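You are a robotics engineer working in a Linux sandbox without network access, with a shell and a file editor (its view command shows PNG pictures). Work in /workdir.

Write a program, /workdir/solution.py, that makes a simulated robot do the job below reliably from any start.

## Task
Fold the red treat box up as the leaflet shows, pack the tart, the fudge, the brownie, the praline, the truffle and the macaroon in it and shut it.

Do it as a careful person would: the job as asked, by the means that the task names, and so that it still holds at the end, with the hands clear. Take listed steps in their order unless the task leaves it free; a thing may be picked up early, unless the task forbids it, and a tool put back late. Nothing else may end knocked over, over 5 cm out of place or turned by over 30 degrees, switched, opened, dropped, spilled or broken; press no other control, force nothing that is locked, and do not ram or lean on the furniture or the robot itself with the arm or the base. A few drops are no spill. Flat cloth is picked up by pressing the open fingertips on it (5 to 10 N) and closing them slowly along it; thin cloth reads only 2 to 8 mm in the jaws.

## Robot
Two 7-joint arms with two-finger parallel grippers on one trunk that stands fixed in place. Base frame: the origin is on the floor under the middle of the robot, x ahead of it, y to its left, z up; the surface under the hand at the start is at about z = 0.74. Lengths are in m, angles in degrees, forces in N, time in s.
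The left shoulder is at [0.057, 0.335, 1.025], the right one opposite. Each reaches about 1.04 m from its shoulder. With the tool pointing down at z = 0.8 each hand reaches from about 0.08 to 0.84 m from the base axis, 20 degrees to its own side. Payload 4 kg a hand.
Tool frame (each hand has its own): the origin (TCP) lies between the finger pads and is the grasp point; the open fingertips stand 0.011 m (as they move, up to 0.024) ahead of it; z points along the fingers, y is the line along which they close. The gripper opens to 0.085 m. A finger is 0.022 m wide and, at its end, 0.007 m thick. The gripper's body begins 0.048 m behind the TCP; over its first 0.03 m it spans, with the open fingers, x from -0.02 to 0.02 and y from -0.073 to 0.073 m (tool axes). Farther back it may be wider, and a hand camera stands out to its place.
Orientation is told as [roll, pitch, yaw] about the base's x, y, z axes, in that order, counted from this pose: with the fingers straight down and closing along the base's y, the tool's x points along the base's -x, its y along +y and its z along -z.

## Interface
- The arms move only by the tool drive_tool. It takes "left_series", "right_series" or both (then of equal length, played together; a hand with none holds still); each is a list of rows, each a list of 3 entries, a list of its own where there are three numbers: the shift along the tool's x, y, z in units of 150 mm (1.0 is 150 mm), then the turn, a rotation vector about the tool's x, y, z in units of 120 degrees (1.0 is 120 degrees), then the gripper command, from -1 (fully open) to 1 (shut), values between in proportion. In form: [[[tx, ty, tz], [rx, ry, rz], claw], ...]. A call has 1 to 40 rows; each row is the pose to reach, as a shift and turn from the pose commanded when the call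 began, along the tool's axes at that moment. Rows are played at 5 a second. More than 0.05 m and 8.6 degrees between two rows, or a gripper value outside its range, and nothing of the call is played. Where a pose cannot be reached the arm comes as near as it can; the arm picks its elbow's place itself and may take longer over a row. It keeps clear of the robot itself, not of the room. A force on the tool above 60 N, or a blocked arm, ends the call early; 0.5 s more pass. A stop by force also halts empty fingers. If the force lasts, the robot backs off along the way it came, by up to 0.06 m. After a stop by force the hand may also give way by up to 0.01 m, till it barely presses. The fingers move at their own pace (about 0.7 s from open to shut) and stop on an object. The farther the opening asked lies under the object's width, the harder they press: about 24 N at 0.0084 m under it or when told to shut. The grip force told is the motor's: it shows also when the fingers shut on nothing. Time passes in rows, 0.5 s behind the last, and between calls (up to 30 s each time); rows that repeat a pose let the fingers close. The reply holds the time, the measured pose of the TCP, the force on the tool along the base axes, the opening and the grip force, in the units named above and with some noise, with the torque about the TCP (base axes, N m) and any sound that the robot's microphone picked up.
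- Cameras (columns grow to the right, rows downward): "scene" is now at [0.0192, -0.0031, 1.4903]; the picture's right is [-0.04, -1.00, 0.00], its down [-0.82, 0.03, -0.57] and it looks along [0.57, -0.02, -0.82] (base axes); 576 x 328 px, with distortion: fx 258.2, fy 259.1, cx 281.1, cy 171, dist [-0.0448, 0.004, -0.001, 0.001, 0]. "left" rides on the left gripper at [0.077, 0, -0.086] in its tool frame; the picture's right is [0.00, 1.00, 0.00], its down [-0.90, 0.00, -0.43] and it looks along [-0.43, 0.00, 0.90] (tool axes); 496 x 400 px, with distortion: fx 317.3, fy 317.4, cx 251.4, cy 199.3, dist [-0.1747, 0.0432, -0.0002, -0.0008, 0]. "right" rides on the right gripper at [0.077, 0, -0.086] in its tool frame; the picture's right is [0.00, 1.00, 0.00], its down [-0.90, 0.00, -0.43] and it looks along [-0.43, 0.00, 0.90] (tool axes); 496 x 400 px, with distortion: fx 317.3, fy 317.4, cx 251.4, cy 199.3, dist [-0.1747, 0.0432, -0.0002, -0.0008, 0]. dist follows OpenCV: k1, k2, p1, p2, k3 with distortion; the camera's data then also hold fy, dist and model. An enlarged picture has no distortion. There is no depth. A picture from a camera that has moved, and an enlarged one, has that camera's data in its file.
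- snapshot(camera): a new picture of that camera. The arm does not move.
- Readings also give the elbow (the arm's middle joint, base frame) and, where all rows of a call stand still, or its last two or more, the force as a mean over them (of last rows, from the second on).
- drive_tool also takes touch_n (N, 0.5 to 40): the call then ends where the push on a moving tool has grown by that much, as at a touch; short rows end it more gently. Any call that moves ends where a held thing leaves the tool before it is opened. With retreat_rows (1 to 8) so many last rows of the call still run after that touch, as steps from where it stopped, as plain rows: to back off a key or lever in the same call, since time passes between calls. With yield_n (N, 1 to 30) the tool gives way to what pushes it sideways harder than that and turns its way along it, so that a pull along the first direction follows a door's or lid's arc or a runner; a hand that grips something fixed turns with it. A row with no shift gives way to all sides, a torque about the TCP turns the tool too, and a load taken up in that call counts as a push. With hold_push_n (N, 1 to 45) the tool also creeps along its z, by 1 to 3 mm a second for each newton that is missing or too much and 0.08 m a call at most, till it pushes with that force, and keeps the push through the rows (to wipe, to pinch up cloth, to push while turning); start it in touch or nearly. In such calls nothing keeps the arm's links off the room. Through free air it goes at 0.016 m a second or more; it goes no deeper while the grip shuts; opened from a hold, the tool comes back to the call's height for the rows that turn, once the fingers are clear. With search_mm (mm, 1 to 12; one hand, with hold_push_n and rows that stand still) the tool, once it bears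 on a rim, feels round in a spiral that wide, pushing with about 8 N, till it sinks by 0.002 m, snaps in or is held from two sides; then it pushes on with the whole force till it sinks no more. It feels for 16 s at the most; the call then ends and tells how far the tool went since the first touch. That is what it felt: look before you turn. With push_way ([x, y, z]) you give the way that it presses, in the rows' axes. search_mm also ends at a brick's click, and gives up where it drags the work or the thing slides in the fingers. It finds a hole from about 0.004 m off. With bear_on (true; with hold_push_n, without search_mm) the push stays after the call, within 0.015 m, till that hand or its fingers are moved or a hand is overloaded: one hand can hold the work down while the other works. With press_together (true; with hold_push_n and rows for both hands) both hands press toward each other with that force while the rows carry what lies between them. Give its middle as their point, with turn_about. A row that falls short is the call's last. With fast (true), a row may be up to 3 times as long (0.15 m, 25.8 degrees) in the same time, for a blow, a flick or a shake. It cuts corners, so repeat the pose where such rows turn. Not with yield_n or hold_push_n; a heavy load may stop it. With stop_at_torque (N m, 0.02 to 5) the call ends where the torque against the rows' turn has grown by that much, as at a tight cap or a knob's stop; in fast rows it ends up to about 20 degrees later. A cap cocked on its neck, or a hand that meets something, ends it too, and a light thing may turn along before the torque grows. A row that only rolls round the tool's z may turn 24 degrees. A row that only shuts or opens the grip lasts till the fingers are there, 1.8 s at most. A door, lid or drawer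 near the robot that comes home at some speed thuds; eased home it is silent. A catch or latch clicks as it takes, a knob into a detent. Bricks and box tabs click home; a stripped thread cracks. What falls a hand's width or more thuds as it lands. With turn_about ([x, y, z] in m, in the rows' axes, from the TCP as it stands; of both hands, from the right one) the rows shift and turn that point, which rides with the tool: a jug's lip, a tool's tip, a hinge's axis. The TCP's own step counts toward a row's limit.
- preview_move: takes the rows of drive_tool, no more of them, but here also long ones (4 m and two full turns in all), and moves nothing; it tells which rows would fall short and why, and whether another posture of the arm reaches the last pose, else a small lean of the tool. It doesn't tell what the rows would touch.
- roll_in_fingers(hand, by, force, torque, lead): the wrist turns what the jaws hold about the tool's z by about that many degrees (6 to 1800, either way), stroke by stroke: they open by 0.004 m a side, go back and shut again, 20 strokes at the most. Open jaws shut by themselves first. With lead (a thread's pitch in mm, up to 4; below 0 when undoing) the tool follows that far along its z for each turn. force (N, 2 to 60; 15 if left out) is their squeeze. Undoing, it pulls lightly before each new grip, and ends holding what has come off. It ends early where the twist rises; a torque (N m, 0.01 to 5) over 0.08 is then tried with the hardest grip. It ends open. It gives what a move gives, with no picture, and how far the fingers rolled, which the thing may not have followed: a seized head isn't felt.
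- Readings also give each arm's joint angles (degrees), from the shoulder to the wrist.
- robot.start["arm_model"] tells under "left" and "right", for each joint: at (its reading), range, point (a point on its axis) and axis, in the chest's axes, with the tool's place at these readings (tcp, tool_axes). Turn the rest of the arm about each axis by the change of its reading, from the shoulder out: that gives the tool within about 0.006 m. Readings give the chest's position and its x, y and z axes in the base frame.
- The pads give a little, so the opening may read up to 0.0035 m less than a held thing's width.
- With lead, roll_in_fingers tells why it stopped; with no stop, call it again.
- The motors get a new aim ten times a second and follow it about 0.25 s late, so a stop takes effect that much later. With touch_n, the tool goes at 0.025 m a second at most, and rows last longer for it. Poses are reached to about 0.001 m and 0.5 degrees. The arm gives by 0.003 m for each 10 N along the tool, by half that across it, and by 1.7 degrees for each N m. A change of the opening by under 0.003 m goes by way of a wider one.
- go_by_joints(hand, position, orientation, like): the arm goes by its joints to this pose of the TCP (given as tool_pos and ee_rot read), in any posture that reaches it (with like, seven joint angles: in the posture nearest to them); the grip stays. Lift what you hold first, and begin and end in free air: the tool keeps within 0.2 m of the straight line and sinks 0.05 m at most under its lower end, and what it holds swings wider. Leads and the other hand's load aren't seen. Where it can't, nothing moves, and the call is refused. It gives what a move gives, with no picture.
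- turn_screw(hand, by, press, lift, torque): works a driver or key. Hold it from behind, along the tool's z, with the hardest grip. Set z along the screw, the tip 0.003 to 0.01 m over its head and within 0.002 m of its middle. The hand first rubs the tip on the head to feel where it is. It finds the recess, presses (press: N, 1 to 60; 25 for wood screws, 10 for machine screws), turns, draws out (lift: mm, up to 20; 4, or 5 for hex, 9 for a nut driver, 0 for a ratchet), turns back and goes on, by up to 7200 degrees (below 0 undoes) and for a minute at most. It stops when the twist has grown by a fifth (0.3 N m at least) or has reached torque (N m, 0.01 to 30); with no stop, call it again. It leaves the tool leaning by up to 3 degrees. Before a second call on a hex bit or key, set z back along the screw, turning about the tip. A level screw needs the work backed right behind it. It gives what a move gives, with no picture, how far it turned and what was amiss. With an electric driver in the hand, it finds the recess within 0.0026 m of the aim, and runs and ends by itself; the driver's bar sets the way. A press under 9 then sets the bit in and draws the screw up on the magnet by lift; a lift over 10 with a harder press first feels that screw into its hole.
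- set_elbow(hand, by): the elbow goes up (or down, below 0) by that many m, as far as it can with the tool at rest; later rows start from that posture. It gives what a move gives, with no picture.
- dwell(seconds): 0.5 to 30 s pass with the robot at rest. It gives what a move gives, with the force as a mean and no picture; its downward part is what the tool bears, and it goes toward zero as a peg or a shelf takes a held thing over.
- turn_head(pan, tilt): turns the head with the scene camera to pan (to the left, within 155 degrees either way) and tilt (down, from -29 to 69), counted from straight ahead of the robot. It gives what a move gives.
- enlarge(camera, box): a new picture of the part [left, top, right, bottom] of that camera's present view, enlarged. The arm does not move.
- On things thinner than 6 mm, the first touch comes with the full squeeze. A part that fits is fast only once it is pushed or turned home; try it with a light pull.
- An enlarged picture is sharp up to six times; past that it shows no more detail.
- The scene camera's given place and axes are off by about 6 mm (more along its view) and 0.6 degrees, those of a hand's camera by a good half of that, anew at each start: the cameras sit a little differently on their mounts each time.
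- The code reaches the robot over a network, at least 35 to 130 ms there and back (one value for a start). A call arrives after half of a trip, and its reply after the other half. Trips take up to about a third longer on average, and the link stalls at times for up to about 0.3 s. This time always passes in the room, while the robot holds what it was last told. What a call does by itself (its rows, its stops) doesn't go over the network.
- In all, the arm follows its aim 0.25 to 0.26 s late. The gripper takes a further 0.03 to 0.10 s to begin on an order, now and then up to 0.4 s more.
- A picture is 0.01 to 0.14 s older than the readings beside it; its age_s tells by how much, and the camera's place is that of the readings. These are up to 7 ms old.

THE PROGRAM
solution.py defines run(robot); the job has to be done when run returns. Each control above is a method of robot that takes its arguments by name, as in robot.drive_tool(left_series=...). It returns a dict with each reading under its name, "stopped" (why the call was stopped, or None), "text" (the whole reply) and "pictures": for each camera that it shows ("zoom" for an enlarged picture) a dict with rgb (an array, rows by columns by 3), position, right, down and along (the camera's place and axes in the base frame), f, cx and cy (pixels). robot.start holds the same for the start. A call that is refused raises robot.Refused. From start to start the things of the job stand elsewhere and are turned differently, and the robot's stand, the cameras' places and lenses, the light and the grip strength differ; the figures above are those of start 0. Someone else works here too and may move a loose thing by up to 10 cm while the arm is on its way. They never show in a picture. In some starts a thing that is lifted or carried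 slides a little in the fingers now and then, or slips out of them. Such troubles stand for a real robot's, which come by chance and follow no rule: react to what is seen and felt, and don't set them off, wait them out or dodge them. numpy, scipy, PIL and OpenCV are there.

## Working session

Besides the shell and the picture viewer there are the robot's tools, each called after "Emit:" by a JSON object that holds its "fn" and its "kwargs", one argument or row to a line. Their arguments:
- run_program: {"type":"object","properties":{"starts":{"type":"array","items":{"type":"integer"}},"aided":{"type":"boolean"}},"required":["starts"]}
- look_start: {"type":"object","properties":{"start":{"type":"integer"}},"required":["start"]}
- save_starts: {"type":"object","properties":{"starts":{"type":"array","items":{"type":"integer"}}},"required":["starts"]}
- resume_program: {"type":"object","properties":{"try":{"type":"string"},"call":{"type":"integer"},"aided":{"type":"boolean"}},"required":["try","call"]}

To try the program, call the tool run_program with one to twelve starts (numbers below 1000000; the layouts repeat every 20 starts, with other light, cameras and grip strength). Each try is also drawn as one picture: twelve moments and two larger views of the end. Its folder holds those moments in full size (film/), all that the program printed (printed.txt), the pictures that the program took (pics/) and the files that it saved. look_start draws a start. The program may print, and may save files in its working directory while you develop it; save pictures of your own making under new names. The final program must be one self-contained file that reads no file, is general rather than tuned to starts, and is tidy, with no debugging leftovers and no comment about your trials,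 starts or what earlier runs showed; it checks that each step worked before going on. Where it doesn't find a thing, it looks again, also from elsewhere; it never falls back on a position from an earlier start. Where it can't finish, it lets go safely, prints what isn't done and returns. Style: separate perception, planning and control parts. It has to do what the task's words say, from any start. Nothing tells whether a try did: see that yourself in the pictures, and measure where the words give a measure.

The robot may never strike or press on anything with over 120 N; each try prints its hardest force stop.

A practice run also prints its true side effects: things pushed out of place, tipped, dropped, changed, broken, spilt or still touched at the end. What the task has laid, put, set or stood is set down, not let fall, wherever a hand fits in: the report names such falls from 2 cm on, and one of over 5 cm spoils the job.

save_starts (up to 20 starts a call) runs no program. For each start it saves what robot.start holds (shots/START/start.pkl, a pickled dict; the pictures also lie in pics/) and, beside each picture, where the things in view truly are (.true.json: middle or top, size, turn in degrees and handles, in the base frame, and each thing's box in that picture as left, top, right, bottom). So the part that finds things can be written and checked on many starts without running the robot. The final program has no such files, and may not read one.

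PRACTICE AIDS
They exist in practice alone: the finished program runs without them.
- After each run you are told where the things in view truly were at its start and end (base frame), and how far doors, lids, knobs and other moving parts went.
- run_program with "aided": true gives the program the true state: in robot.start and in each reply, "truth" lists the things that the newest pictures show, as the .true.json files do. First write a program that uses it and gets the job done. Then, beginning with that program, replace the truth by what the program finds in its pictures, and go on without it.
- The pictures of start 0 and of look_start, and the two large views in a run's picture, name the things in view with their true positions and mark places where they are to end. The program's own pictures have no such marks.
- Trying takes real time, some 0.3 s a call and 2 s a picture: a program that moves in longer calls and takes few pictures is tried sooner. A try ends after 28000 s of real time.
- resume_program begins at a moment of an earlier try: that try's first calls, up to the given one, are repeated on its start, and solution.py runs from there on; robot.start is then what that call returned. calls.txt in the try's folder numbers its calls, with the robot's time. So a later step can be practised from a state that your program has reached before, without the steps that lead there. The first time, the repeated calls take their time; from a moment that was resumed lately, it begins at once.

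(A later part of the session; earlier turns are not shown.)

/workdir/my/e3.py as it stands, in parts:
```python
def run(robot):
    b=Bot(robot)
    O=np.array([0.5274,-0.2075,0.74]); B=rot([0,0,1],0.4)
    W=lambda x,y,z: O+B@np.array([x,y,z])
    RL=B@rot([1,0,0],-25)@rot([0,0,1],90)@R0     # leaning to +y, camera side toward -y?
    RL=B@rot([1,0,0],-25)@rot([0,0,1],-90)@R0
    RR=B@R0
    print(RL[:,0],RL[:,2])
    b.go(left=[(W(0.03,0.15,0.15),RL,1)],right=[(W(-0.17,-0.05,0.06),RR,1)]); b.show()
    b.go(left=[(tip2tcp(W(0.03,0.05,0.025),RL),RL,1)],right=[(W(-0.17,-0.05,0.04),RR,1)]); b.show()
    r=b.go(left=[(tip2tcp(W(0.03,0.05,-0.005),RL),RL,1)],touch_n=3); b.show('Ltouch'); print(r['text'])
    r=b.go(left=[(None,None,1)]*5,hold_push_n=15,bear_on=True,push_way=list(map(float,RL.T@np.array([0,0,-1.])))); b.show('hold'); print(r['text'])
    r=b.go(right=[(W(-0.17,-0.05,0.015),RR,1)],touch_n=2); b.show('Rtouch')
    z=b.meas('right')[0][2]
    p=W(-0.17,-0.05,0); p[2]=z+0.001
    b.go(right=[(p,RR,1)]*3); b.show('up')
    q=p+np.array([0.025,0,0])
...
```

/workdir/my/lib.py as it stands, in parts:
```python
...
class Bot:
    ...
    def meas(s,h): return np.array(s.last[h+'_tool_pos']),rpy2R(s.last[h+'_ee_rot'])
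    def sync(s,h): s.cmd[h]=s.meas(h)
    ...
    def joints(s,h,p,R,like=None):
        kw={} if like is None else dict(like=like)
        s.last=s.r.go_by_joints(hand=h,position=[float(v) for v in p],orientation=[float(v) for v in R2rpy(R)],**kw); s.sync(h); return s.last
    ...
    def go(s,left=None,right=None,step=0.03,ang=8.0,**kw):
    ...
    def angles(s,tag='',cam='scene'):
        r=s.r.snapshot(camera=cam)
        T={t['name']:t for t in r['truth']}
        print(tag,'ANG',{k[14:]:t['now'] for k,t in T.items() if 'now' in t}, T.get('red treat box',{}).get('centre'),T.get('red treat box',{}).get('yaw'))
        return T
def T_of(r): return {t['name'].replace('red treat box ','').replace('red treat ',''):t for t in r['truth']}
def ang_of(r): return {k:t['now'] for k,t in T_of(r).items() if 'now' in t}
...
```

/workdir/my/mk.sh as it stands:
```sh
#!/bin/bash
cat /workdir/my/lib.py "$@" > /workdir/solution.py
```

Emit:
{"fn": "run_program", "kwargs": {
  "starts": [17],
  "aided": true
}}

```text
start 17: the program ran to its end; ended at 38 s after 21 calls; force stops 0; side effects: none; picture: runs/005_start17/film.png
truly, at the start (base frame, m): red treat box middle [0.527, -0.206, 0.741], turned -180.0 degrees; tart middle [0.404, 0.087, 0.749], turned 153.0 degrees; red treat box inside top [0.527, -0.208, 0.743], turned -180.0 degrees; fudge middle [0.56, 0.177, 0.749], turned -145.0 degrees; brownie middle [0.401, 0.225, 0.749], turned -163.0 degrees; praline middle [0.539, 0.277, 0.748], turned 130.0 degrees; truffle middle [0.619, 0.058, 0.753], turned -115.0 degrees; macaroon middle [0.625, 0.31, 0.752], turned 7.0 degrees; red treat box front wall middle [0.527, -0.082, 0.741], turned to -0.0 degrees (shut 90.0, open 0.0); red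 treat box wall top middle [0.527, -0.051, 0.741], turned to -0.0 degrees (shut 90.0, open 0.0); red treat box right side middle [0.408, -0.207, 0.741], turned to 0.0 degrees (shut 90.0, open 0.0); red treat box right front ear middle [0.408, -0.084, 0.741], turned to -0.0 degrees (shut 90.0, open 0.0); red treat box left side middle [0.647, -0.206, 0.741], turned to 0.0 degrees (shut 90.0, open 0.0); red treat box inner wall middle [0.526, -0.021, 0.741], turned to -0.0 degrees (shut 90.0, open 0.0); red treat box left front ear middle [0.646, -0.083, 0.741], turned to -0.0 degrees (shut 90.0, open 0.0); red treat box back wall middle [0.528, -0.331, 0.741], turned to -0.0 degrees (shut 90.0, open 0.0)
truly, at the end (base frame, m): red treat box middle [0.541, -0.207, 0.742], turned 180.0 degrees; tart middle [0.404, 0.087, 0.749], turned 153.0 degrees; red treat box inside top [0.541, -0.209, 0.743], turned 180.0 degrees; fudge middle [0.56, 0.177, 0.749], turned -145.0 degrees; brownie middle [0.401, 0.225, 0.749], turned -163.0 degrees; praline middle [0.539, 0.277, 0.748], turned 130.0 degrees; truffle middle [0.619, 0.058, 0.753], turned -115.0 degrees; macaroon middle [0.625, 0.31, 0.752], turned 7.0 degrees; red treat box wall top middle [0.541, -0.052, 0.742], turned to -0.0 degrees (shut 90.0, open 0.0); red treat box inner wall middle [0.541, -0.022, 0.742], turned to -0.0 degrees (shut 90.0, open 0.0); red treat box front wall middle [0.541, -0.083, 0.742], turned to 0.0 degrees (shut 90.0, open 0.0); red treat box right side middle [0.422, -0.207, 0.742], turned to -0.0 degrees (shut 90.0, open 0.0); red treat box right back ear middle [0.422, -0.33, 0.742], turned to 0.0 degrees (shut 90.0, open 0.0); red treat box left front ear middle [0.66, -0.085,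 0.742], turned to 0.0 degrees (shut 90.0, open 0.0); red treat box right front ear middle [0.422, -0.084, 0.742], turned to 0.0 degrees (shut 90.0, open 0.0); red treat box back wall middle [0.541, -0.331, 0.742], turned to -0.0 degrees (shut 90.0, open 0.0)
truly, parts that move: red treat box front wall turns from 90 (shut) to 0 (open) degrees: -0 at the start, -0 to -0 on the way, 0 at the end; red treat box wall top turns from 90 (shut) to 0 (open) degrees: -0 at the start, -0 to -0 on the way, -0 at the end; red treat box right side turns from 90 (shut) to 0 (open) degrees: 0 at the start, 0 to 0 on the way, -0 at the end; red treat box right front ear turns from 90 (shut) to 0 (open) degrees: -0 at the start, -0 to -0 on the way, 0 at the end; red treat box left side turns from 90 (shut) to 0 (open) degrees: 0 at the start, 0 to 0 on the way, 0 at the end; red treat box inner wall turns from 90 (shut) to 0 (open) degrees: -0 at the start, -0 to -0 on the way, -0 at the end; red treat box left front ear turns from 90 (shut) to 0 (open) degrees: -0 at the start, -0 to -0 on the way, 0 at the end; red treat box back wall turns from 90 (shut) to 0 (open) degrees: -0 at the start, -0 to -0 on the way, -0 at the end
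 side': -0.0, 'right back ear': 0.0, 'left front ear': 0.0, 'right front ear': 0.0, 'back wall': -0.0}
30 t 21.1 l p[0.5467, -0.0391, 0.7899] r[-3.1, -21.5, -73.9] F[0.3, 0.9, -0.9] w0.0 | r p[0.3913, -0.2586, 0.7928] r[0.0, 0.1, 0.4] F[0.0, 0.3, -1.4] w0.0003
{'wall top': -0.0, 'inner wall': -0.0, 'front wall': 0.0, 'right side': -0.0, 'right back ear': 0.0, 'left front ear': 0.0, 'right front ear': 0.0, 'back wall': -0.0}
40 t 22.4 l p[0.5467, -0.0391, 0.7899] r[-3.1, -21.5, -73.9] F[-0.4, 0.8, -0.5] w0.0 | r p[0.3965, -0.2591, 0.8007] r[0.0, 0.1, 0.4] F[0.3, 0.3, 0.1] w0.0003
{'wall top': -0.0, 'inner wall': -0.0, 'front wall': 0.0, 'right side': -0.0, 'right back ear': 0.0, 'left front ear': 0.0, 'right front ear': 0.0, 'back wall': -0.0}
 ANG {'wall top': -0.0, 'inner wall': -0.0, 'front wall': 0.0, 'right side': -0.0, 'right back ear': 0.0, 'left front ear': 0.0, 'right front ear': 0.0, 'back wall': -0.0} [0.541, -0.207, 0.742] 180.0
0.02 t 24.1 l p[0.5466, -0.0391, 0.7899] r[-3.1, -21.5, -73.9] F[-0.1, 1.0, -0.2] w0.0 | r p[0.4166, -0.2595, 0.8009] r[0.0, 0.1, 0.4] F[0.6, -0.1, -0.1] w0.0003
{'wall top': -0.0, 'inner wall': -0.0, 'front wall': 0.0, 'right side': -0.0, 'right back ear': 0.0, 'left front ear': 0.0, 'right front ear': 0.0, 'back wall': -0.0}
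0.04 t 25.7 l p[0.5466, -0.0391, 0.7899] r[-3.1, -21.5, -73.9] F[0.0, 0.0, -0.5] w0.0 | r p[0.4368, -0.26, 0.8003] r[0.0, 0.1, 0.4] F[-0.4, 0.2, 0.7] w0.0003
{'wall top': -0.0, 'inner wall': -0.0, 'front wall': 0.0, 'right side': -0.0, 'right back ear': 0.0, 'left front ear': 0.0, 'back wall': -0.0, 'right front ear': 0.0}
 t 27.5 l p[0.5467, -0.0391, 0.7899] r[-3.1, -21.5, -73.9] F[0.9, 0.5, 0.2] w0.0 | r p[0.3769, -0.2597, 0.7999] r[0.0, 0.1, 0.4] F[-0.4, -1.1, 0.2] w0.0003
{'wall top': -0.0, 'inner wall': -0.0, 'front wall': 0.0, 'right side': -0.0, 'right back ear': 0.0, 'left front ear': 0.0, 'right front ear': 0.0, 'back wall': -0.0}
 ANG {'wall top': -0.0, 'inner wall': -0.0, 'front wall': 0.0, 'right side': -0.0, 'right back ear': 0.0, 'left front ear': 0.0, 'right front ear': 0.0, 'back wall': -0.0} [0.541, -0.207, 0.742] 180.0
{'wall top': -0.0, 'inner wall': -0.0, 'front wall': 0.0, 'right side': -0.0, 'right back ear': 0.0, 'left front ear': 0.0, 'right front ear': 0.0, 'back wall': -0.0}
 ANG {'wall top': -0.0, 'inner wall': -0.0, 'front wall': 0.0, 'right side': -0.0, 'right back ear': 0.0, 'left front ear': 0.0, 'right front ear': 0.0, 'back wall': -0.0} [0.541, -0.207, 0.742] 180.0
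```

```bash
cd /workdir; cut -c1-600 runs/005_start17/printed.txt | grep -v "^{\|^left_\|^right_\|^chest\|^head" | head -40
```

```text
[-0.00632717  0.9062857  -0.42261826] [ 0.00295041 -0.42260796 -0.90630779]
 t 4.0 l p[0.5444, -0.006, 0.9163] r[-2.9, -21.7, -74.3] F[0.2, -0.3, 0.6] w0.0059 | r p[0.3575, -0.2587, 0.8004] r[0.0, 0.1, 0.4] F[-0.9, 0.4, 0.4] w0.0003
 t 5.2 l p[0.5513, -0.0429, 0.8637] r[-3.1, -21.5, -73.9] F[-0.3, -0.2, -0.5] w0.0 | r p[0.3574, -0.2574, 0.7802] r[0.0, 0.1, 0.4] F[-0.6, 0.0, -0.1] w0.0003
Ltouch t 7.0 l p[0.5499, -0.0408, 0.8346] r[-3.0, -21.5, -73.9] F[0.8, -0.9, 0.1] w0.0 | r p[0.3574, -0.2574, 0.7803] r[0.0, 0.1, 0.4] F[-0.5, 0.7, 0.0] w0.0003
time: 7.0
left joints allow a turn about the tool's z of: [0.0, -350.0]
hold t 8.5 l p[0.5476, -0.0398, 0.8047] r[-3.1, -21.5, -73.8] F[0.4, -1.4, -0.2] w0.0 | r p[0.3574, -0.2574, 0.7802] r[0.0, 0.1, 0.4] F[-0.1, -0.7, -0.4] w0.0003
time: 8.5
left joints allow a turn about the tool's z of: [0.0, -360.0]
STOPPED stopped in row 1 (right hand): the force on the tool changed by as much as was asked; the commanded pose now lies on the row's line, as far along as the tool got
Rtouch t 10.2 l p[0.5466, -0.0391, 0.7899] r[-3.1, -21.5, -73.9] F[-0.6, -0.2, -0.7] w0.0 | r p[0.3576, -0.258, 0.7638] r[0.0, 0.1, 0.4] F[0.9, 0.6, 0.7] w0.0003
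up t 11.3 l p[0.5467, -0.0391, 0.7899] r[-3.1, -21.5, -73.9] F[0.3, -0.3, 1.6] w0.0 | r p[0.3577, -0.2581, 0.765] r[0.0, 0.1, 0.4] F[-0.3, -0.2, -0.3] w0.0003
edge t 12.9 l p[0.5467, -0.0391, 0.7899] r[-3.0, -21.5, -73.9] F[-0.1, 0.5, 0.7] w0.0 | r p[0.3829, -0.2591, 0.7655] r[0.0, 0.1, 0.4] F[1.2, -0.1, 0.1] w0.0003
edge t 14.1 l p[0.5467, -0.0391, 0.7899] r[-3.1, -21.5, -73.9] F[0.1, -0.2, 0.2] w0.0 | r p[0.3829, -0.259, 0.7654] r[0.0, 0.1, 0.4] F[0.3, 0.9, -1.4] w0.0003
5 t 15.5 l p[0.5467, -0.0391, 0.7899] r[-3.1, -21.5, -73.9] F[0.0, -0.2, 0.4] w0.0 | r p[0.3841, -0.2586, 0.7703] r[0.0, 0.1, 0.4] F[-1.0, 0.2, 0.2] w0.0003
10 t 16.9 l p[0.5467, -0.0391, 0.7899] r[-3.1, -21.5, -73.9] F[0.1, 0.6, 0.8] w0.0 | r p[0.3847, -0.2584, 0.7755] r[0.0, 0.1, 0.4] F[0.1, 0.6, 0.4] w0.0003
15 t 18.3 l p[0.5467, -0.0391, 0.7899] r[-3.1, -21.5, -73.9] F[0.0, -0.2, 0.7] w0.0 | r p[0.386, -0.2591, 0.7799] r[0.0, 0.1, 0.4] F[-0.1, 0.4, -0.3] w0.0003
20 t 19.7 l p[0.5466, -0.0391, 0.7899] r[-3.1, -21.5, -73.9] F[1.0, 1.2, -0.2] w0.0 | r p[0.3866, -0.2588, 0.7849] r[0.0, 0.1, 0.4] F[-0.1, 0.0, 1.9] w0.0003
30 t 21.1 l p[0.5467, -0.0391, 0.7899] r[-3.1, -21.5, -73.9] F[0.3, 0.9, -0.9] w0.0 | r p[0.3913, -0.2586, 0.7928] r[0.0, 0.1, 0.4] F[0.0, 0.3, -1.4] w0.0003
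40 t 22.4 l p[0.5467, -0.0391, 0.7899] r[-3.1, -21.5, -73.9] F[-0.4, 0.8, -0.5] w0.0 | r p[0.3965, -0.2591, 0.8007] r[0.0, 0.1, 0.4] F[0.3, 0.3, 0.1] w0.0003
 ANG {'wall top': -0.0, 'inner wall': -0.0, 'front wall': 0.0, 'right side': -0.0, 'right back ear': 0.0, 'left front ear': 0.0, 'right front ear': 0.0, 'back wall': -0.0} [0.541, -0.207, 0.742] 180.0
0.02 t 24.1 l p[0.5466, -0.0391, 0.7899] r[-3.1, -21.5, -73.9] F[-0.1, 1.0, -0.2] w0.0 | r p[0.4166, -0.2595, 0.8009] r[0.0, 0.1, 0.4] F[0.6, -0.1, -0.1] w0.0003
0.04 t 25.7 l p[0.5466, -0.0391, 0.7899] r[-3.1, -21.5, -73.9] F[0.0, 0.0, -0.5] w0.0 | r p[0.4368, -0.26, 0.8003] r[0.0, 0.1, 0.4] F[-0.4, 0.2, 0.7] w0.0003
 t 27.5 l p[0.5467, -0.0391, 0.7899] r[-3.1, -21.5, -73.9] F[0.9, 0.5, 0.2] w0.0 | r p[0.3769, -0.2597, 0.7999] r[0.0, 0.1, 0.4] F[-0.4, -1.1, 0.2] w0.0003
 ANG {'wall top': -0.0, 'inner wall': -0.0, 'front wall': 0.0, 'right side': -0.0, 'right back ear': 0.0, 'left front ear': 0.0, 'right front ear': 0.0, 'back wall': -0.0} [0.541, -0.207, 0.742] 180.0
 ANG {'wall top': -0.0, 'inner wall': -0.0, 'front wall': 0.0, 'right side': -0.0, 'right back ear': 0.0, 'left front ear': 0.0, 'right front ear': 0.0, 'back wall': -0.0} [0.541, -0.207, 0.742] 180.0
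```

```bash
cd /workdir && python3 - <<'E'
s=open('my/e3.py').read()
s=s.replace("""    b.go(left=[(W(0.03,0.15,0.15),RL,1)],right""","""    b.joints('left',W(0.03,0.2,0.2),RL); print(b.last['left_joint angles'])
    b.go(left=[(W(0.03,0.15,0.15),RL,1)],right""")
open('my/e3.py','w').write(s)
E
my/mk.sh my/e3.py; cat > my/p.sh <<'E'
#!/bin/bash
d=$(ls -d /workdir/runs/* | sort | tail -1); echo $d; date
cut -c1-${1:-260} $d/printed.txt | grep -v "^left_\|^right_\|^chest\|^head\|^time:"
E
chmod +x my/p.sh
```

```text
(no output)
```

Emit:
{"fn": "run_program", "kwargs": {
  "starts": [17],
  "aided": true
}}

```text
start 17: the program ran to its end; ended at 51 s after 22 calls; force stops 0; side effects: treats is still touched; picture: runs/006_start17/film.png
truly, at the start (base frame, m): red treat box middle [0.527, -0.206, 0.741], turned -180.0 degrees; tart middle [0.404, 0.087, 0.749], turned 153.0 degrees; red treat box inside top [0.527, -0.208, 0.743], turned -180.0 degrees; fudge middle [0.56, 0.177, 0.749], turned -145.0 degrees; brownie middle [0.401, 0.225, 0.749], turned -163.0 degrees; praline middle [0.539, 0.277, 0.748], turned 130.0 degrees; truffle middle [0.619, 0.058, 0.753], turned -115.0 degrees; macaroon middle [0.625, 0.31, 0.752], turned 7.0 degrees; red treat box front wall middle [0.527, -0.082, 0.741], turned to -0.0 degrees (shut 90.0, open 0.0); red treat box wall top middle [0.527, -0.051, 0.741], turned to -0.0 degrees (shut 90.0, open 0.0); red treat box right side middle [0.408, -0.207, 0.741], turned to 0.0 degrees (shut 90.0, open 0.0); red treat box right front ear middle [0.408, -0.084, 0.741], turned to -0.0 degrees (shut 90.0, open 0.0); red treat box left side middle [0.647, -0.206, 0.741], turned to 0.0 degrees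 (shut 90.0, open 0.0); red treat box inner wall middle [0.526, -0.021, 0.741], turned to -0.0 degrees (shut 90.0, open 0.0); red treat box left front ear middle [0.646, -0.083, 0.741], turned to -0.0 degrees (shut 90.0, open 0.0); red treat box back wall middle [0.528, -0.331, 0.741], turned to -0.0 degrees (shut 90.0, open 0.0)
truly, at the end (base frame, m): red treat box middle [0.529, -0.208, 0.741], turned -180.0 degrees; tart middle [0.404, 0.087, 0.749], turned 153.0 degrees; red treat box inside top [0.529, -0.21, 0.743], turned -180.0 degrees; fudge middle [0.56, 0.177, 0.749], turned -145.0 degrees; brownie middle [0.401, 0.225, 0.749], turned -163.0 degrees; praline middle [0.539, 0.277, 0.748], turned 130.0 degrees; truffle middle [0.619, 0.058, 0.753], turned -115.0 degrees; macaroon middle [0.625, 0.31, 0.752], turned 7.0 degrees; red treat box front wall middle [0.528, -0.084, 0.741], turned to 0.0 degrees (shut 90.0, open 0.0); red treat box right side middle [0.41, -0.209, 0.741], turned to 0.0 degrees (shut 90.0, open 0.0); red treat box right back ear middle [0.411, -0.331, 0.742], turned to 0.0 degrees (shut 90.0, open 0.0); red treat box wall top middle [0.528, -0.053, 0.742], turned to -0.0 degrees (shut 90.0, open 0.0); red treat box left side middle [0.649, -0.207, 0.742], turned to 0.0 degrees (shut 90.0, open 0.0); red treat box left front ear middle [0.647, -0.084, 0.742], turned to 0.0 degrees (shut 90.0, open 0.0); red treat box inner wall middle [0.528, -0.022, 0.742], turned to -0.0 degrees (shut 90.0, open 0.0); red treat box right front ear middle [0.409, -0.086, 0.742], turned to 0.0 degrees (shut 90.0, open 0.0)
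truly, parts that move: red treat box front wall turns from 90 (shut) to 0 (open) degrees: -0 at the start, -0 to -0 on the way, 0 at the end; red treat box wall top turns from 90 (shut) to 0 (open) degrees: -0 at the start, -0 to -0 on the way, -0 at the end; red treat box right side turns from 90 (shut) to 0 (open) degrees: 0 at the start, 0 to 0 on the way, 0 at the end; red treat box right front ear turns from 90 (shut) to 0 (open) degrees: -0 at the start, -0 to -0 on the way, 0 at the end; red treat box left side turns from 90 (shut) to 0 (open) degrees: 0 at the start, 0 to 0 on the way, 0 at the end; red treat box inner wall turns from 90 (shut) to 0 (open) degrees: -0 at the start, -0 to -0 on the way, -0 at the end; red treat box left front ear turns from 90 (shut) to 0 (open) degrees: -0 at the start, -0 to -0 on the way, 0 at the end; red treat box back wall turns from 90 (shut) to 0 (open) degrees: -0 at the start, -0 to -0 on the way, 0 at the end
.0, 'right back ear': 0.0, 'wall top': -0.0, 'left side': 0.0, 'left front ear': 0.0, 'inner wall': -0.0, 'right front ear': 0.0}
30 t 33.4 l p[0.5601, -0.1492, 0.7688] r[0.2, -25.4, -89.3] F[-3.3, 3.5, 15.4] w0.0 | r p[0.3801, -0.2579, 0.792] r[0.1, 0.0, 0.1] F[0.4, 0.3, 0.6] w0.0001
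{'right side': 0.0, 'front wall': 0.0, 'right back ear': 0.0, 'wall top': -0.0, 'left side': 0.0, 'left front ear': 0.0, 'inner wall': -0.0, 'right front ear': 0.0}
40 t 34.8 l p[0.5601, -0.1492, 0.7688] r[0.3, -25.4, -89.3] F[-2.5, 3.3, 16.3] w0.0 | r p[0.3853, -0.2578, 0.8009] r[0.1, 0.0, 0.1] F[0.1, 0.6, -0.1] w0.0001
{'front wall': 0.0, 'right side': 0.0, 'right back ear': 0.0, 'wall top': -0.0, 'left side': 0.0, 'left front ear': 0.0, 'inner wall': -0.0, 'right front ear': 0.0}
 ANG {'front wall': 0.0, 'right side': 0.0, 'right back ear': 0.0, 'wall top': -0.0, 'left side': 0.0, 'left front ear': 0.0, 'inner wall': -0.0, 'right front ear': 0.0} [0.529, -0.208, 0.741] -180.0
0.02 t 36.5 l p[0.5601, -0.1492, 0.7688] r[0.2, -25.4, -89.3] F[-2.5, 3.4, 15.3] w0.0 | r p[0.4056, -0.2581, 0.8001] r[0.1, 0.0, 0.1] F[-0.3, -0.4, 0.2] w0.0001
{'right side': 0.0, 'front wall': 0.0, 'right back ear': 0.0, 'wall top': -0.0, 'left side': 0.0, 'left front ear': 0.0, 'inner wall': -0.0, 'back wall': 0.0}
0.04 t 38.0 l p[0.5601, -0.1493, 0.7688] r[0.3, -25.4, -89.3] F[-1.5, 4.2, 15.8] w0.0 | r p[0.4248, -0.2585, 0.8001] r[0.1, 0.0, 0.1] F[-0.3, 0.4, -0.2] w0.0001
{'front wall': 0.0, 'right side': 0.0, 'right back ear': 0.0, 'wall top': -0.0, 'left side': 0.0, 'left front ear': 0.0, 'inner wall': -0.0, 'back wall': 0.0}
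 t 39.8 l p[0.5602, -0.1493, 0.7688] r[0.3, -25.4, -89.3] F[-2.5, 3.9, 15.8] w0.0 | r p[0.3651, -0.258, 0.7998] r[0.1, 0.0, 0.1] F[0.4, -0.1, -0.2] w0.0001
{'front wall': 0.0, 'right side': 0.0, 'right back ear': 0.0, 'wall top': -0.0, 'left side': 0.0, 'left front ear': 0.0, 'inner wall': -0.0, 'right front ear': 0.0}
 ANG {'front wall': 0.0, 'right side': 0.0, 'right back ear': 0.0, 'wall top': -0.0, 'left side': 0.0, 'left front ear': 0.0, 'inner wall': -0.0, 'right front ear': 0.0} [0.529, -0.208, 0.741] -180.0
{'front wall': 0.0, 'right side': 0.0, 'right back ear': 0.0, 'wall top': -0.0, 'left side': 0.0, 'left front ear': 0.0, 'inner wall': -0.0, 'right front ear': 0.0}
 ANG {'front wall': 0.0, 'right side': 0.0, 'right back ear': 0.0, 'wall top': -0.0, 'left side': 0.0, 'left front ear': 0.0, 'inner wall': -0.0, 'right front ear': 0.0} [0.529, -0.208, 0.741] -180.0
```

```bash
/workdir/my/p.sh | sed "s/'wall top': -\?0.0, //; s/'inner wall': -\?0.0, //; s/'[a-z ]* ear': -\?0.0,\? \?//g; s/'[a-z]* wall': -\?0.0,\? \?//g"
```

```text
/workdir/runs/006_start17
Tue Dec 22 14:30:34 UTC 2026
[-0.00632717  0.9062857  -0.42261826] [ 0.00295041 -0.42260796 -0.90630779]
[35.5, 38.2, 22.8, 79.6, -42.9, 63.0, -88.5]
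 t 15.9 l p[0.5564, -0.0576, 0.8902] r[-0.2, -25.0, -89.2] F[1.0, 0.6, -0.1] w0.0 | r p[0.3572, -0.2584, 0.8002] r[0.1, 0.1, 0.5] F[-0.1, 1.1, -0.3] w0.0001
 t 17.6 l p[0.5579, -0.1487, 0.7861] r[-0.2, -25.0, -89.2] F[-0.7, -0.6, -0.3] w0.0 | r p[0.3579, -0.2577, 0.7799] r[0.1, 0.1, 0.5] F[0.8, -0.6, -0.1] w0.0001
STOPPED stopped in row 1 (left hand): the force on the tool changed by as much as was asked; the commanded pose now lies on the row's line, as far along as the tool got
Ltouch t 19.4 l p[0.5582, -0.1474, 0.7693] r[-0.2, -25.0, -89.2] F[-0.2, 0.9, 1.4] w0.0 | r p[0.3579, -0.2576, 0.7798] r[0.1, 0.1, 0.5] F[0.3, 1.1, 0.3] w0.0001
left joints allow a turn about the tool's z of: [330.0, -90.0]
stopped in row 1 (left hand): the force on the tool changed by as much as was asked; the commanded pose now lies on the row's line, as far along as the tool got
hold t 20.9 l p[0.559, -0.149, 0.7687] r[0.1, -25.3, -89.3] F[-3.9, 3.5, 13.8] w0.0 | r p[0.3577, -0.2575, 0.78] r[0.1, 0.1, 0.5] F[0.7, 0.5, -0.7] w0.0001
left joints allow a turn about the tool's z of: [330.0, -90.0]
STOPPED stopped in row 1 (right hand): the force on the tool changed by as much as was asked; the commanded pose now lies on the row's line, as far along as the tool got
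Rtouch t 22.6 l p[0.559, -0.149, 0.7687] r[0.1, -25.4, -89.3] F[-3.1, 2.6, 13.6] w0.0 | r p[0.3569, -0.2574, 0.7642] r[0.1, 0.1, 0.6] F[-0.3, 0.0, -0.6] w0.0001
up t 23.8 l p[0.559, -0.149, 0.7687] r[0.1, -25.3, -89.3] F[-3.4, 3.2, 14.1] w0.0 | r p[0.358, -0.259, 0.7651] r[0.1, 0.1, 0.5] F[0.7, -0.1, 0.2] w0.0001
STOPPED stopped in row 1 (right hand): the force on the tool changed by as much as was asked; the commanded pose now lies on the row's line, as far along as the tool got
edge t 25.3 l p[0.56, -0.1491, 0.7688] r[0.2, -25.4, -89.3] F[-2.9, 3.8, 15.4] w0.0 | r p[0.371, -0.259, 0.7648] r[0.1, 0.1, 0.5] F[-0.1, 0.8, 0.6] w0.0001
edge t 26.5 l p[0.56, -0.1491, 0.7688] r[0.2, -25.4, -89.3] F[-2.3, 3.9, 15.1] w0.0 | r p[0.371, -0.259, 0.7649] r[0.1, 0.1, 0.5] F[-0.9, 0.0, -0.7] w0.0001
5 t 27.9 l p[0.56, -0.1491, 0.7688] r[0.2, -25.4, -89.3] F[-2.6, 4.2, 15.6] w0.0 | r p[0.3721, -0.2581, 0.7698] r[0.1, 0.1, 0.5] F[0.1, 0.5, -0.5] w0.0001
{'right side': 0.0, 'left side': 0.0, }
10 t 29.2 l p[0.56, -0.1491, 0.7688] r[0.2, -25.4, -89.3] F[-2.8, 3.5, 15.9] w0.0 | r p[0.3729, -0.258, 0.7744] r[0.1, 0.1, 0.5] F[0.2, -0.3, -0.2] w0.0001
{'right side': 0.0, 'left side': 0.0, }
15 t 30.6 l p[0.5601, -0.1492, 0.7688] r[0.2, -25.4, -89.3] F[-1.9, 3.3, 15.9] w0.0 | r p[0.3744, -0.2584, 0.7797] r[0.1, 0.1, 0.5] F[-0.2, -0.6, 0.5] w0.0001
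{'right side': 0.0, 'left side': 0.0, }
20 t 32.0 l p[0.5601, -0.1492, 0.7688] r[0.2, -25.4, -89.3] F[-2.3, 3.2, 15.0] w0.0 | r p[0.3756, -0.2582, 0.7841] r[0.1, 0.0, 0.1] F[-0.2, 0.3, 0.6] w0.0001
{'right side': 0.0, 'left side': 0.0, }
30 t 33.4 l p[0.5601, -0.1492, 0.7688] r[0.2, -25.4, -89.3] F[-3.3, 3.5, 15.4] w0.0 | r p[0.3801, -0.2579, 0.792] r[0.1, 0.0, 0.1] F[0.4, 0.3, 0.6] w0.0001
{'right side': 0.0, 'left side': 0.0, }
40 t 34.8 l p[0.5601, -0.1492, 0.7688] r[0.3, -25.4, -89.3] F[-2.5, 3.3, 16.3] w0.0 | r p[0.3853, -0.2578, 0.8009] r[0.1, 0.0, 0.1] F[0.1, 0.6, -0.1] w0.0001
{'right side': 0.0, 'left side': 0.0, }
 ANG {'right side': 0.0, 'left side': 0.0, } [0.529, -0.208, 0.741] -180.0
0.02 t 36.5 l p[0.5601, -0.1492, 0.7688] r[0.2, -25.4, -89.3] F[-2.5, 3.4, 15.3] w0.0 | r p[0.4056, -0.2581, 0.8001] r[0.1, 0.0, 0.1] F[-0.3, -0.4, 0.2] w0.0001
{'right side': 0.0, 'left side': 0.0, }
0.04 t 38.0 l p[0.5601, -0.1493, 0.7688] r[0.3, -25.4, -89.3] F[-1.5, 4.2, 15.8] w0.0 | r p[0.4248, -0.2585, 0.8001] r[0.1, 0.0, 0.1] F[-0.3, 0.4, -0.2] w0.0001
{'right side': 0.0, 'left side': 0.0, }
 t 39.8 l p[0.5602, -0.1493, 0.7688] r[0.3, -25.4, -89.3] F[-2.5, 3.9, 15.8] w0.0 | r p[0.3651, -0.258, 0.7998] r[0.1, 0.0, 0.1] F[0.4, -0.1, -0.2] w0.0001
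{'right side': 0.0, 'left side': 0.0, }
 ANG {'right side': 0.0, 'left side': 0.0, } [0.529, -0.208, 0.741] -180.0
{'right side': 0.0, 'left side': 0.0, }
 ANG {'right side': 0.0, 'left side': 0.0, } [0.529, -0.208, 0.741] -180.0
```

```bash
cd /workdir && cat runs/006_start17/calls.txt | head -12 | tr '\n' ';'; cat >> my/lib.py <<'E'
_log=open('log.txt','w')
def print(*a):
    _log.write(' '.join(str(x) for x in a)+'\n'); _log.flush()
def nz(r): return {k:v for k,v in ang_of(r).items() if abs(v)>0.5}
def way(R,d): return [float(v) for v in R.T@np.array(d,float)]
E
cat > my/p.sh <<'E'
#!/bin/bash
d=$(ls -d /workdir/runs/* | sort | tail -1); echo $d; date
f=$(find $d -name log.txt | head -1)
cut -c1-${1:-260} $f | grep -v "^left_\|^right_\|^chest\|^head\|^time:"
E
cat > my/e4.py <<'E'
def run(robot):
    b=Bot(robot)
    p,RR=b.meas('right')
    def sh(tag): 
        r=b.last; print(tag,r['time'],r['right_tool_pos'],r['right_force'],r['left_force'],nz(r),T_of(r)['box']['centre'])
    b.last=robot.dwell(seconds=0.5); b.angles()
    kw=dict(hold_push_n=4,push_way=way(RR,[1,0,0]))
    b.go(right=[(p,RR,1)]*4,**kw); b.sync('right'); sh('press')
    p=b.cmd['right'][0]
    b.go(right=[(p+[0,0,0.002*i],RR,1) for i in range(1,7)],**kw); b.sync('right'); sh('lift')
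    p1=b.cmd['right'][0]
    for dx,dz in ((0.005,0.01),(0.015,0.02),(0.03,0.02),(0.045,0.02),(0.055,0.02),(0.0,0.02)):
        r=b.go(right=[(p1+[dx,0,dz],RR,1)]*8); sh(dx)
    for s in (1,5,20):
        r=b.last=robot.dwell(seconds=s); sh('dwell')
    for dx,dz in ((0.055,0.02),(0.07,0.02),(0.0,0.02),(0.07,0.02),(0.085,0.02),(0.0,0.02),(0.085,0.02),(0.10,0.015),(0.0,0.02)):
        r=b.go(right=[(p1+[dx,0,dz],RR,1)]*8); sh(dx)
    b.angles()
E
my/mk.sh my/e4.py
```

```text
1 13.2 s go_by_joints;2 15.9 s drive_tool;3 17.6 s drive_tool;4 19.4 s drive_tool;5 20.9 s drive_tool;6 22.6 s drive_tool;7 23.8 s drive_tool;8 25.3 s drive_tool;9 26.5 s drive_tool;10 27.9 s drive_tool;11 29.2 s drive_tool;12 30.6 s drive_tool;
```

Emit:
{"fn": "resume_program", "kwargs": {
  "try": "006_start17",
  "call": 9,
  "aided": true
}}

```text
start 17: the program ran to its end; ended at 94 s after 23 calls; force stops 0; side effects: treats is still touched; picture: runs/007_start17/film.png
truly, at the start (base frame, m): red treat box middle [0.527, -0.206, 0.741], turned -180.0 degrees; tart middle [0.404, 0.087, 0.749], turned 153.0 degrees; red treat box inside top [0.527, -0.208, 0.743], turned -180.0 degrees; fudge middle [0.56, 0.177, 0.749], turned -145.0 degrees; brownie middle [0.401, 0.225, 0.749], turned -163.0 degrees; praline middle [0.539, 0.277, 0.748], turned 130.0 degrees; truffle middle [0.619, 0.058, 0.753], turned -115.0 degrees; macaroon middle [0.625, 0.31, 0.752], turned 7.0 degrees; red treat box front wall middle [0.527, -0.082, 0.741], turned to -0.0 degrees (shut 90.0, open 0.0); red treat box wall top middle [0.527, -0.051, 0.741], turned to -0.0 degrees (shut 90.0, open 0.0); red treat box right side middle [0.408, -0.207, 0.741], turned to 0.0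 degrees (shut 90.0, open 0.0); red treat box right front ear middle [0.408, -0.084, 0.741], turned to -0.0 degrees (shut 90.0, open 0.0); red treat box left side middle [0.647, -0.206, 0.741], turned to 0.0 degrees (shut 90.0, open 0.0); red treat box inner wall middle [0.526, -0.021, 0.741], turned to -0.0 degrees (shut 90.0, open 0.0); red treat box left front ear middle [0.646, -0.083, 0.741], turned to -0.0 degrees (shut 90.0, open 0.0); red treat box back wall middle [0.528, -0.331, 0.741], turned to -0.0 degrees (shut 90.0, open 0.0)
truly, at the end (base frame, m): red treat box middle [0.53, -0.209, 0.741], turned -179.0 degrees; tart middle [0.404, 0.087, 0.749], turned 153.0 degrees; red treat box inside top [0.53, -0.21, 0.743], turned -179.0 degrees; fudge middle [0.56, 0.177, 0.749], turned -145.0 degrees; brownie middle [0.401, 0.225, 0.749], turned -163.0 degrees; praline middle [0.539, 0.277, 0.748], turned 130.0 degrees; truffle middle [0.619, 0.058, 0.753], turned -115.0 degrees; macaroon middle [0.625, 0.31, 0.752], turned 7.0 degrees; red treat box front wall middle [0.529, -0.084, 0.741], turned to 0.0 degrees (shut 90.0, open 0.0); red treat box right side middle [0.411, -0.21, 0.742], turned to 0.9 degrees (shut 90.0, open 0.0); red treat box right back ear middle [0.413, -0.333, 0.742], turned to 0.0 degrees (shut 90.0, open 0.0); red treat box wall top middle [0.528, -0.053, 0.742], turned to -0.0 degrees (shut 90.0, open 0.0); red treat box left side middle [0.65, -0.207, 0.742], turned to 0.0 degrees (shut 90.0, open 0.0); red treat box left front ear middle [0.648, -0.084, 0.742], turned to 0.0 degrees (shut 90.0, open 0.0); red treat box inner wall middle [0.528, -0.023, 0.742], turned to -0.0 degrees (shut 90.0, open 0.0); red treat box right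 front ear middle [0.41, -0.088, 0.742], turned to 0.0 degrees (shut 90.0, open 0.0)
truly, parts that move: red treat box front wall turns from 90 (shut) to 0 (open) degrees: -0 at the start, -0 to -0 on the way, 0 at the end; red treat box wall top turns from 90 (shut) to 0 (open) degrees: -0 at the start, -0 to -0 on the way, -0 at the end; red treat box right side turns from 90 (shut) to 0 (open) degrees: 0 at the start, 0 to 1 on the way, 0.9 at the end; red treat box right front ear turns from 90 (shut) to 0 (open) degrees: -0 at the start, -0 to -0 on the way, 0 at the end; red treat box left side turns from 90 (shut) to 0 (open) degrees: 0 at the start, 0 to 0 on the way, 0 at the end; red treat box inner wall turns from 90 (shut) to 0 (open) degrees: -0 at the start, -0 to -0 on the way, -0 at the end; red treat box left front ear turns from 90 (shut) to 0 (open) degrees: -0 at the start, -0 to -0 on the way, 0 at the end; red treat box back wall turns from 90 (shut) to 0 (open) degrees: -0 at the start, -0 to -0 on the way, 0 at the end
```

```bash
/workdir/my/p.sh
```

```text
/workdir/runs/007_start17
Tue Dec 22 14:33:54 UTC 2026
 ANG {'right side': 0.0, 'front wall': 0.0, 'right back ear': 0.0, 'wall top': -0.0, 'left side': 0.0, 'left front ear': 0.0, 'inner wall': -0.0, 'right front ear': 0.0} [0.529, -0.208, 0.741] -180.0
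press 29.0 [0.373, -0.259, 0.7651] [-4.4, -0.6, 0.1] [-2.7, 2.8, 14.8] {} [0.53, -0.208, 0.741]
lift 30.8 [0.3781, -0.2584, 0.777] [-0.8, -0.2, -0.7] [-1.6, 3.3, 13.5] {'right side': 1.0} [0.53, -0.208, 0.741]
0.005 33.0 [0.3833, -0.2578, 0.7879] [-0.6, 0.9, 0.5] [-1.8, 2.0, 14.3] {'right side': 1.0} [0.53, -0.208, 0.741]
0.015 35.2 [0.3932, -0.2577, 0.7969] [0.1, 0.5, -0.6] [0.1, 2.6, 15.1] {'right side': 0.9} [0.53, -0.208, 0.741]
0.03 37.4 [0.4079, -0.2581, 0.7976] [0.0, -0.5, -0.5] [-0.7, 2.9, 14.2] {'right side': 0.9} [0.53, -0.208, 0.741]
0.045 39.6 [0.4236, -0.2577, 0.7976] [-0.2, 0.4, -0.7] [-2.1, 2.9, 15.2] {'right side': 0.9} [0.53, -0.208, 0.741]
0.055 41.7 [0.4334, -0.2578, 0.7965] [0.6, 0.8, -0.5] [-1.2, 2.9, 14.6] {'right side': 0.9} [0.53, -0.208, 0.741]
0.0 44.1 [0.3779, -0.2583, 0.7975] [-0.2, 0.7, 0.2] [-0.7, 3.0, 14.6] {'right side': 0.9} [0.53, -0.208, 0.741]
dwell 45.7 [0.3779, -0.2583, 0.7975] [-0.1, -0.6, 1.0] [-0.9, 2.3, 14.5] {'right side': 0.9} [0.53, -0.208, 0.741]
dwell 51.3 [0.3779, -0.2583, 0.7975] [0.6, 0.0, -0.3] [-0.7, 2.4, 14.3] {'right side': 0.9} [0.53, -0.208, 0.741]
dwell 71.9 [0.3779, -0.2583, 0.7975] [0.0, 0.0, 0.3] [-1.9, 2.3, 15.1] {'right side': 0.9} [0.53, -0.208, 0.741]
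0.055 74.2 [0.4333, -0.2575, 0.7969] [0.4, 0.3, 0.6] [-2.1, 2.3, 14.8] {'right side': 0.9} [0.53, -0.208, 0.741]
0.07 76.4 [0.4476, -0.257, 0.7972] [0.6, 0.1, 0.2] [-0.8, 2.3, 14.9] {'right side': 0.9} [0.53, -0.208, 0.741]
0.0 79.0 [0.3782, -0.258, 0.7965] [-0.3, -0.4, 0.2] [-1.2, 2.1, 14.7] {'right side': 0.9} [0.53, -0.208, 0.741]
0.07 81.6 [0.4481, -0.2579, 0.7968] [-0.8, -0.4, -1.1] [-0.8, 2.8, 14.3] {'right side': 0.9} [0.53, -0.209, 0.741]
0.085 83.8 [0.4636, -0.2575, 0.7966] [0.2, -0.1, -0.3] [-1.2, 3.1, 15.8] {'right side': 0.9} [0.53, -0.209, 0.741]
0.0 86.5 [0.3782, -0.2587, 0.7968] [0.0, -0.2, -0.7] [-1.2, 1.8, 13.5] {'right side': 0.9} [0.53, -0.209, 0.741]
0.085 89.1 [0.463, -0.258, 0.7963] [-0.3, 0.1, 0.5] [-1.1, 1.8, 14.2] {'right side': 0.9} [0.53, -0.209, 0.741]
0.1 91.2 [0.4785, -0.2581, 0.7917] [-0.1, 0.4, -0.1] [-0.9, 1.1, 13.6] {'right side': 0.9} [0.53, -0.209, 0.741]
0.0 94.0 [0.3789, -0.259, 0.7967] [1.1, 0.6, -0.4] [-1.4, 2.0, 13.9] {'right side': 0.9} [0.53, -0.209, 0.741]
 ANG {'front wall': 0.0, 'right side': 0.9, 'right back ear': 0.0, 'wall top': -0.0, 'left side': 0.0, 'left front ear': 0.0, 'inner wall': -0.0, 'right front ear': 0.0} [0.53, -0.209, 0.741] -179.0
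```

```bash
cd /workdir && cat > my/e4.py <<'E'
def run(robot):
    b=Bot(robot)
    p,RR=b.meas('right'); pl,RL=b.meas('left')
    def sh(tag): 
        r=b.last; T=T_of(r); print(tag,r['time'],r['right_tool_pos'],r['right_force'],r['right_wrist_torque'],r['left_force'],nz(r),T['box']['centre'],T['box']['tilt'],T['right side']['centre'])
    b.angles()
    b.go(left=[(None,None,1)]*4,hold_push_n=35,bear_on=True,push_way=way(RL,[0,0,-1])); sh('hold')
    b.go(right=[(p-[0,0,0.0007],RR,1)]*3); b.sync('right'); sh('low')
    p=b.cmd['right'][0]
    kw=dict(hold_push_n=10,push_way=way(RR,[1,0,0]))
    b.go(right=[(p,RR,1)]*5,**kw); b.sync('right'); sh('press')
    robot.enlarge(camera='right',box=[200,250,300,330])
    robot.enlarge(camera='left',box=[0,100,496,400])
    for i in range(10):
        p=b.cmd['right'][0]
        b.go(right=[(p+[0,0,0.0005],RR,1)]+[(p+[0,0,0.001],RR,1)]*3,**kw); b.sync('right'); sh('lift')
    b.angles()
E
my/mk.sh my/e4.py
```

```text
(no output)
```

Emit:
{"fn": "resume_program", "kwargs": {
  "try": "006_start17",
  "call": 9,
  "aided": true
}}

```text
start 17: the program ran to its end; ended at 45 s after 17 calls; force stops 0; side effects: treats is still touched; treats right side is still touched; picture: runs/008_start17/film.png
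truly, at the start (base frame, m): red treat box middle [0.527, -0.206, 0.741], turned -180.0 degrees; tart middle [0.404, 0.087, 0.749], turned 153.0 degrees; red treat box inside top [0.527, -0.208, 0.743], turned -180.0 degrees; fudge middle [0.56, 0.177, 0.749], turned -145.0 degrees; brownie middle [0.401, 0.225, 0.749], turned -163.0 degrees; praline middle [0.539, 0.277, 0.748], turned 130.0 degrees; truffle middle [0.619, 0.058, 0.753], turned -115.0 degrees; macaroon middle [0.625, 0.31, 0.752], turned 7.0 degrees; red treat box front wall middle [0.527, -0.082, 0.741], turned to -0.0 degrees (shut 90.0, open 0.0); red treat box wall top middle [0.527, -0.051, 0.741], turned to -0.0 degrees (shut 90.0, open 0.0); red treat box right side middle [0.408, -0.207, 0.741], turned to 0.0 degrees (shut 90.0, open 0.0); red treat box right front ear middle [0.408, -0.084, 0.741], turned to -0.0 degrees (shut 90.0, open 0.0); red treat box left side middle [0.647, -0.206, 0.741], turned to 0.0 degrees (shut 90.0, open 0.0); red treat box inner wall middle [0.526, -0.021, 0.741], turned to -0.0 degrees (shut 90.0, open 0.0); red treat box left front ear middle [0.646, -0.083, 0.741], turned to -0.0 degrees (shut 90.0, open 0.0); red treat box back wall middle [0.528, -0.331, 0.741], turned to -0.0 degrees (shut 90.0, open 0.0)
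truly, at the end (base frame, m): red treat box middle [0.536, -0.211, 0.741], turned -178.0 degrees; tart middle [0.404, 0.087, 0.749], turned 153.0 degrees; red treat box inside top [0.537, -0.212, 0.743], turned -178.0 degrees; fudge middle [0.56, 0.177, 0.749], turned -145.0 degrees; brownie middle [0.401, 0.225, 0.749], turned -163.0 degrees; praline middle [0.539, 0.277, 0.748], turned 130.0 degrees; truffle middle [0.619, 0.058, 0.753], turned -115.0 degrees; macaroon middle [0.625, 0.31, 0.752], turned 7.0 degrees; red treat box right side middle [0.418, -0.214, 0.745], turned to 8.0 degrees (shut 90.0, open 0.0); red treat box front wall middle [0.533, -0.087, 0.741], turned to 0.0 degrees (shut 90.0, open 0.0); red treat box right back ear middle [0.421, -0.337, 0.745], turned to 0.1 degrees (shut 90.0, open 0.0); red treat box wall top middle [0.532, -0.056, 0.742], turned to -0.0 degrees (shut 90.0, open 0.0); red treat box left side middle [0.656, -0.207, 0.741], turned to 0.1 degrees (shut 90.0, open 0.0); red treat box left front ear middle [0.652, -0.085, 0.742], turned to 0.0 degrees (shut 90.0, open 0.0); red treat box inner wall middle [0.531, -0.025, 0.742], turned to -0.0 degrees (shut 90.0, open 0.0); red treat box right front ear middle [0.414, -0.092, 0.745], turned to 0.0 degrees (shut 90.0, open 0.0)
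truly, parts that move: red treat box front wall turns from 90 (shut) to 0 (open) degrees: -0 at the start, -0 to -0 on the way, 0 at the end; red treat box wall top turns from 90 (shut) to 0 (open) degrees: -0 at the start, -0 to -0 on the way, -0 at the end; red treat box right side turns from 90 (shut) to 0 (open) degrees: 0 at the start, 0 to 8 on the way, 8 at the end; red treat box right front ear turns from 90 (shut) to 0 (open) degrees: -0 at the start, -0 to -0 on the way, 0 at the end; red treat box left side turns from 90 (shut) to 0 (open) degrees: 0 at the start, 0 to 0.1 on the way, 0.1 at the end; red treat box inner wall turns from 90 (shut) to 0 (open) degrees: -0 at the start, -0 to -0 on the way, -0 at the end; red treat box left front ear turns from 90 (shut) to 0 (open) degrees: -0 at the start, -0 to -0 on the way, 0 at the end; red treat box back wall turns from 90 (shut) to 0 (open) degrees: -0 at the start, -0 to -0 on the way, -0 at the end
```

```bash
/workdir/my/p.sh
```

```text
/workdir/runs/008_start17
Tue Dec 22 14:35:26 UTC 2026
 ANG {'right side': -0.0, 'front wall': 0.0, 'right back ear': 0.0, 'wall top': -0.0, 'left side': 0.0, 'left front ear': 0.0, 'inner wall': -0.0, 'right front ear': 0.0} [0.529, -0.208, 0.741] -180.0
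hold 27.9 [0.3713, -0.2587, 0.7652] [-0.1, 0.7, 0.4] [-0.02, 0.0, 0.0] [-11.3, 11.7, 34.7] {} [0.529, -0.208, 0.741] 0 [0.41, -0.209, 0.741]
low 29.1 [0.3707, -0.2583, 0.7648] [0.5, -0.3, 0.6] [0.01, 0.0, 0.02] [-9.9, 11.8, 35.2] {} [0.53, -0.208, 0.741] 0 [0.41, -0.209, 0.741]
press 30.7 [0.3765, -0.2601, 0.7645] [-8.9, -3.3, 1.0] [-0.04, 0.14, -0.03] [-5.2, 6.8, 33.4] {} [0.533, -0.21, 0.741] 0 [0.414, -0.212, 0.741]
lift 32.3 [0.3779, -0.2613, 0.7647] [-9.4, -3.4, 0.3] [-0.07, 0.18, 0.0] [-3.9, 6.5, 32.7] {} [0.534, -0.21, 0.741] 0 [0.415, -0.213, 0.742]
lift 33.7 [0.3783, -0.2615, 0.7654] [-9.3, -4.0, -0.6] [-0.07, 0.25, -0.07] [-4.3, 7.0, 32.6] {'right side': 1.0} [0.534, -0.21, 0.741] 0 [0.415, -0.213, 0.742]
lift 35.0 [0.3784, -0.2617, 0.7657] [-9.6, -4.5, -1.5] [-0.08, 0.19, -0.05] [-3.7, 6.3, 33.4] {'right side': 1.4} [0.535, -0.21, 0.741] 0 [0.416, -0.213, 0.742]
lift 36.4 [0.3787, -0.2616, 0.7669] [-8.9, -3.1, -0.6] [-0.11, 0.2, -0.05] [-3.7, 6.7, 33.7] {'right side': 2.4} [0.535, -0.21, 0.741] 0 [0.416, -0.213, 0.743]
lift 37.8 [0.3793, -0.2616, 0.7681] [-10.2, -3.1, -0.5] [-0.07, 0.22, -0.06] [-3.1, 7.2, 33.6] {'right side': 3.6} [0.535, -0.21, 0.741] 0 [0.416, -0.213, 0.743]
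lift 39.2 [0.3799, -0.2616, 0.7687] [-9.7, -3.7, -0.9] [-0.09, 0.26, -0.04] [-3.0, 6.7, 33.1] {'right side': 4.3} [0.536, -0.21, 0.741] 0 [0.417, -0.214, 0.744]
lift 40.6 [0.3799, -0.2619, 0.7692] [-10.1, -3.0, -1.6] [-0.06, 0.21, -0.02] [-1.9, 6.6, 33.1] {'right side': 5.0} [0.536, -0.211, 0.741] 0 [0.417, -0.214, 0.744]
lift 42.0 [0.3807, -0.2611, 0.7712] [-9.7, -3.4, -1.1] [-0.09, 0.25, -0.03] [-2.1, 5.6, 33.2] {'right side': 6.5} [0.536, -0.211, 0.741] 0 [0.417, -0.214, 0.745]
lift 43.3 [0.3809, -0.2612, 0.7716] [-9.6, -3.8, -0.7] [-0.11, 0.23, -0.02] [-2.4, 6.2, 34.0] {'right side': 6.9} [0.536, -0.211, 0.741] 0 [0.417, -0.214, 0.745]
lift 44.7 [0.3816, -0.2615, 0.7728] [-9.8, -3.6, -2.3] [-0.12, 0.22, -0.07] [-1.3, 5.3, 33.2] {'right side': 8.0} [0.536, -0.211, 0.741] 0 [0.418, -0.214, 0.745]
 ANG {'right side': 8.0, 'front wall': 0.0, 'right back ear': 0.1, 'wall top': -0.0, 'left side': 0.1, 'left front ear': 0.0, 'inner wall': -0.0, 'right front ear': 0.0} [0.536, -0.211, 0.741] -178.0
```

```bash
cd /workdir && tail -3 runs/008_start17/calls.txt; cat > my/e4.py <<'E'
def run(robot):
    b=Bot(robot)
    p,RR=b.meas('right'); pl,RL=b.meas('left')
    def sh(tag): 
        r=b.last; T=T_of(r); print(tag,r['time'],r['right_tool_pos'],r['right_force'],r['left_force'],nz(r),T['box']['centre'],T['box']['tilt'])
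    b.angles()
    kw=dict(hold_push_n=6,push_way=way(RR,[1,0,0]))
    b.go(right=[(p+[0,0,0.002*i],RR,1) for i in range(1,7)],**kw); b.sync('right'); sh('lift')
    p1=b.cmd['right'][0]
    def to(x,z,tag=''):
        q=np.array([0.5365-0.0915-0.011+x,p1[1],0.74+0.024+z]); b.go(right=[(q,RR,1)]*10,step=0.01); sh(f'{tag} x{x} z{z}')
    to(-0.04,0.02)
    to(-0.03,0.025); to(-0.02,0.03); to(-0.06,0.005,'back'); to(-0.02,0.03); to(-0.01,0.04); to(-0.002,0.04); to(-0.06,0.02,'back')
    for s in (1,5,20):
        r=b.last=robot.dwell(seconds=s); sh('dwell')
    to(-0.002,0.04); to(0.012,0.04); to(-0.04,0.03,'back')
    to(0.012,0.04); to(0.025,0.035); to(-0.04,0.03,'back')
    to(0.025,0.035);to(0.035,0.025); to(-0.04,0.03,'back')
    for s in (1,5,20):
        r=b.last=robot.dwell(seconds=s); sh('dwell')
    b.angles()
E
my/mk.sh my/e4.py
```

```text
24 43.3 s drive_tool
25 44.7 s drive_tool
26 44.8 s snapshot
```

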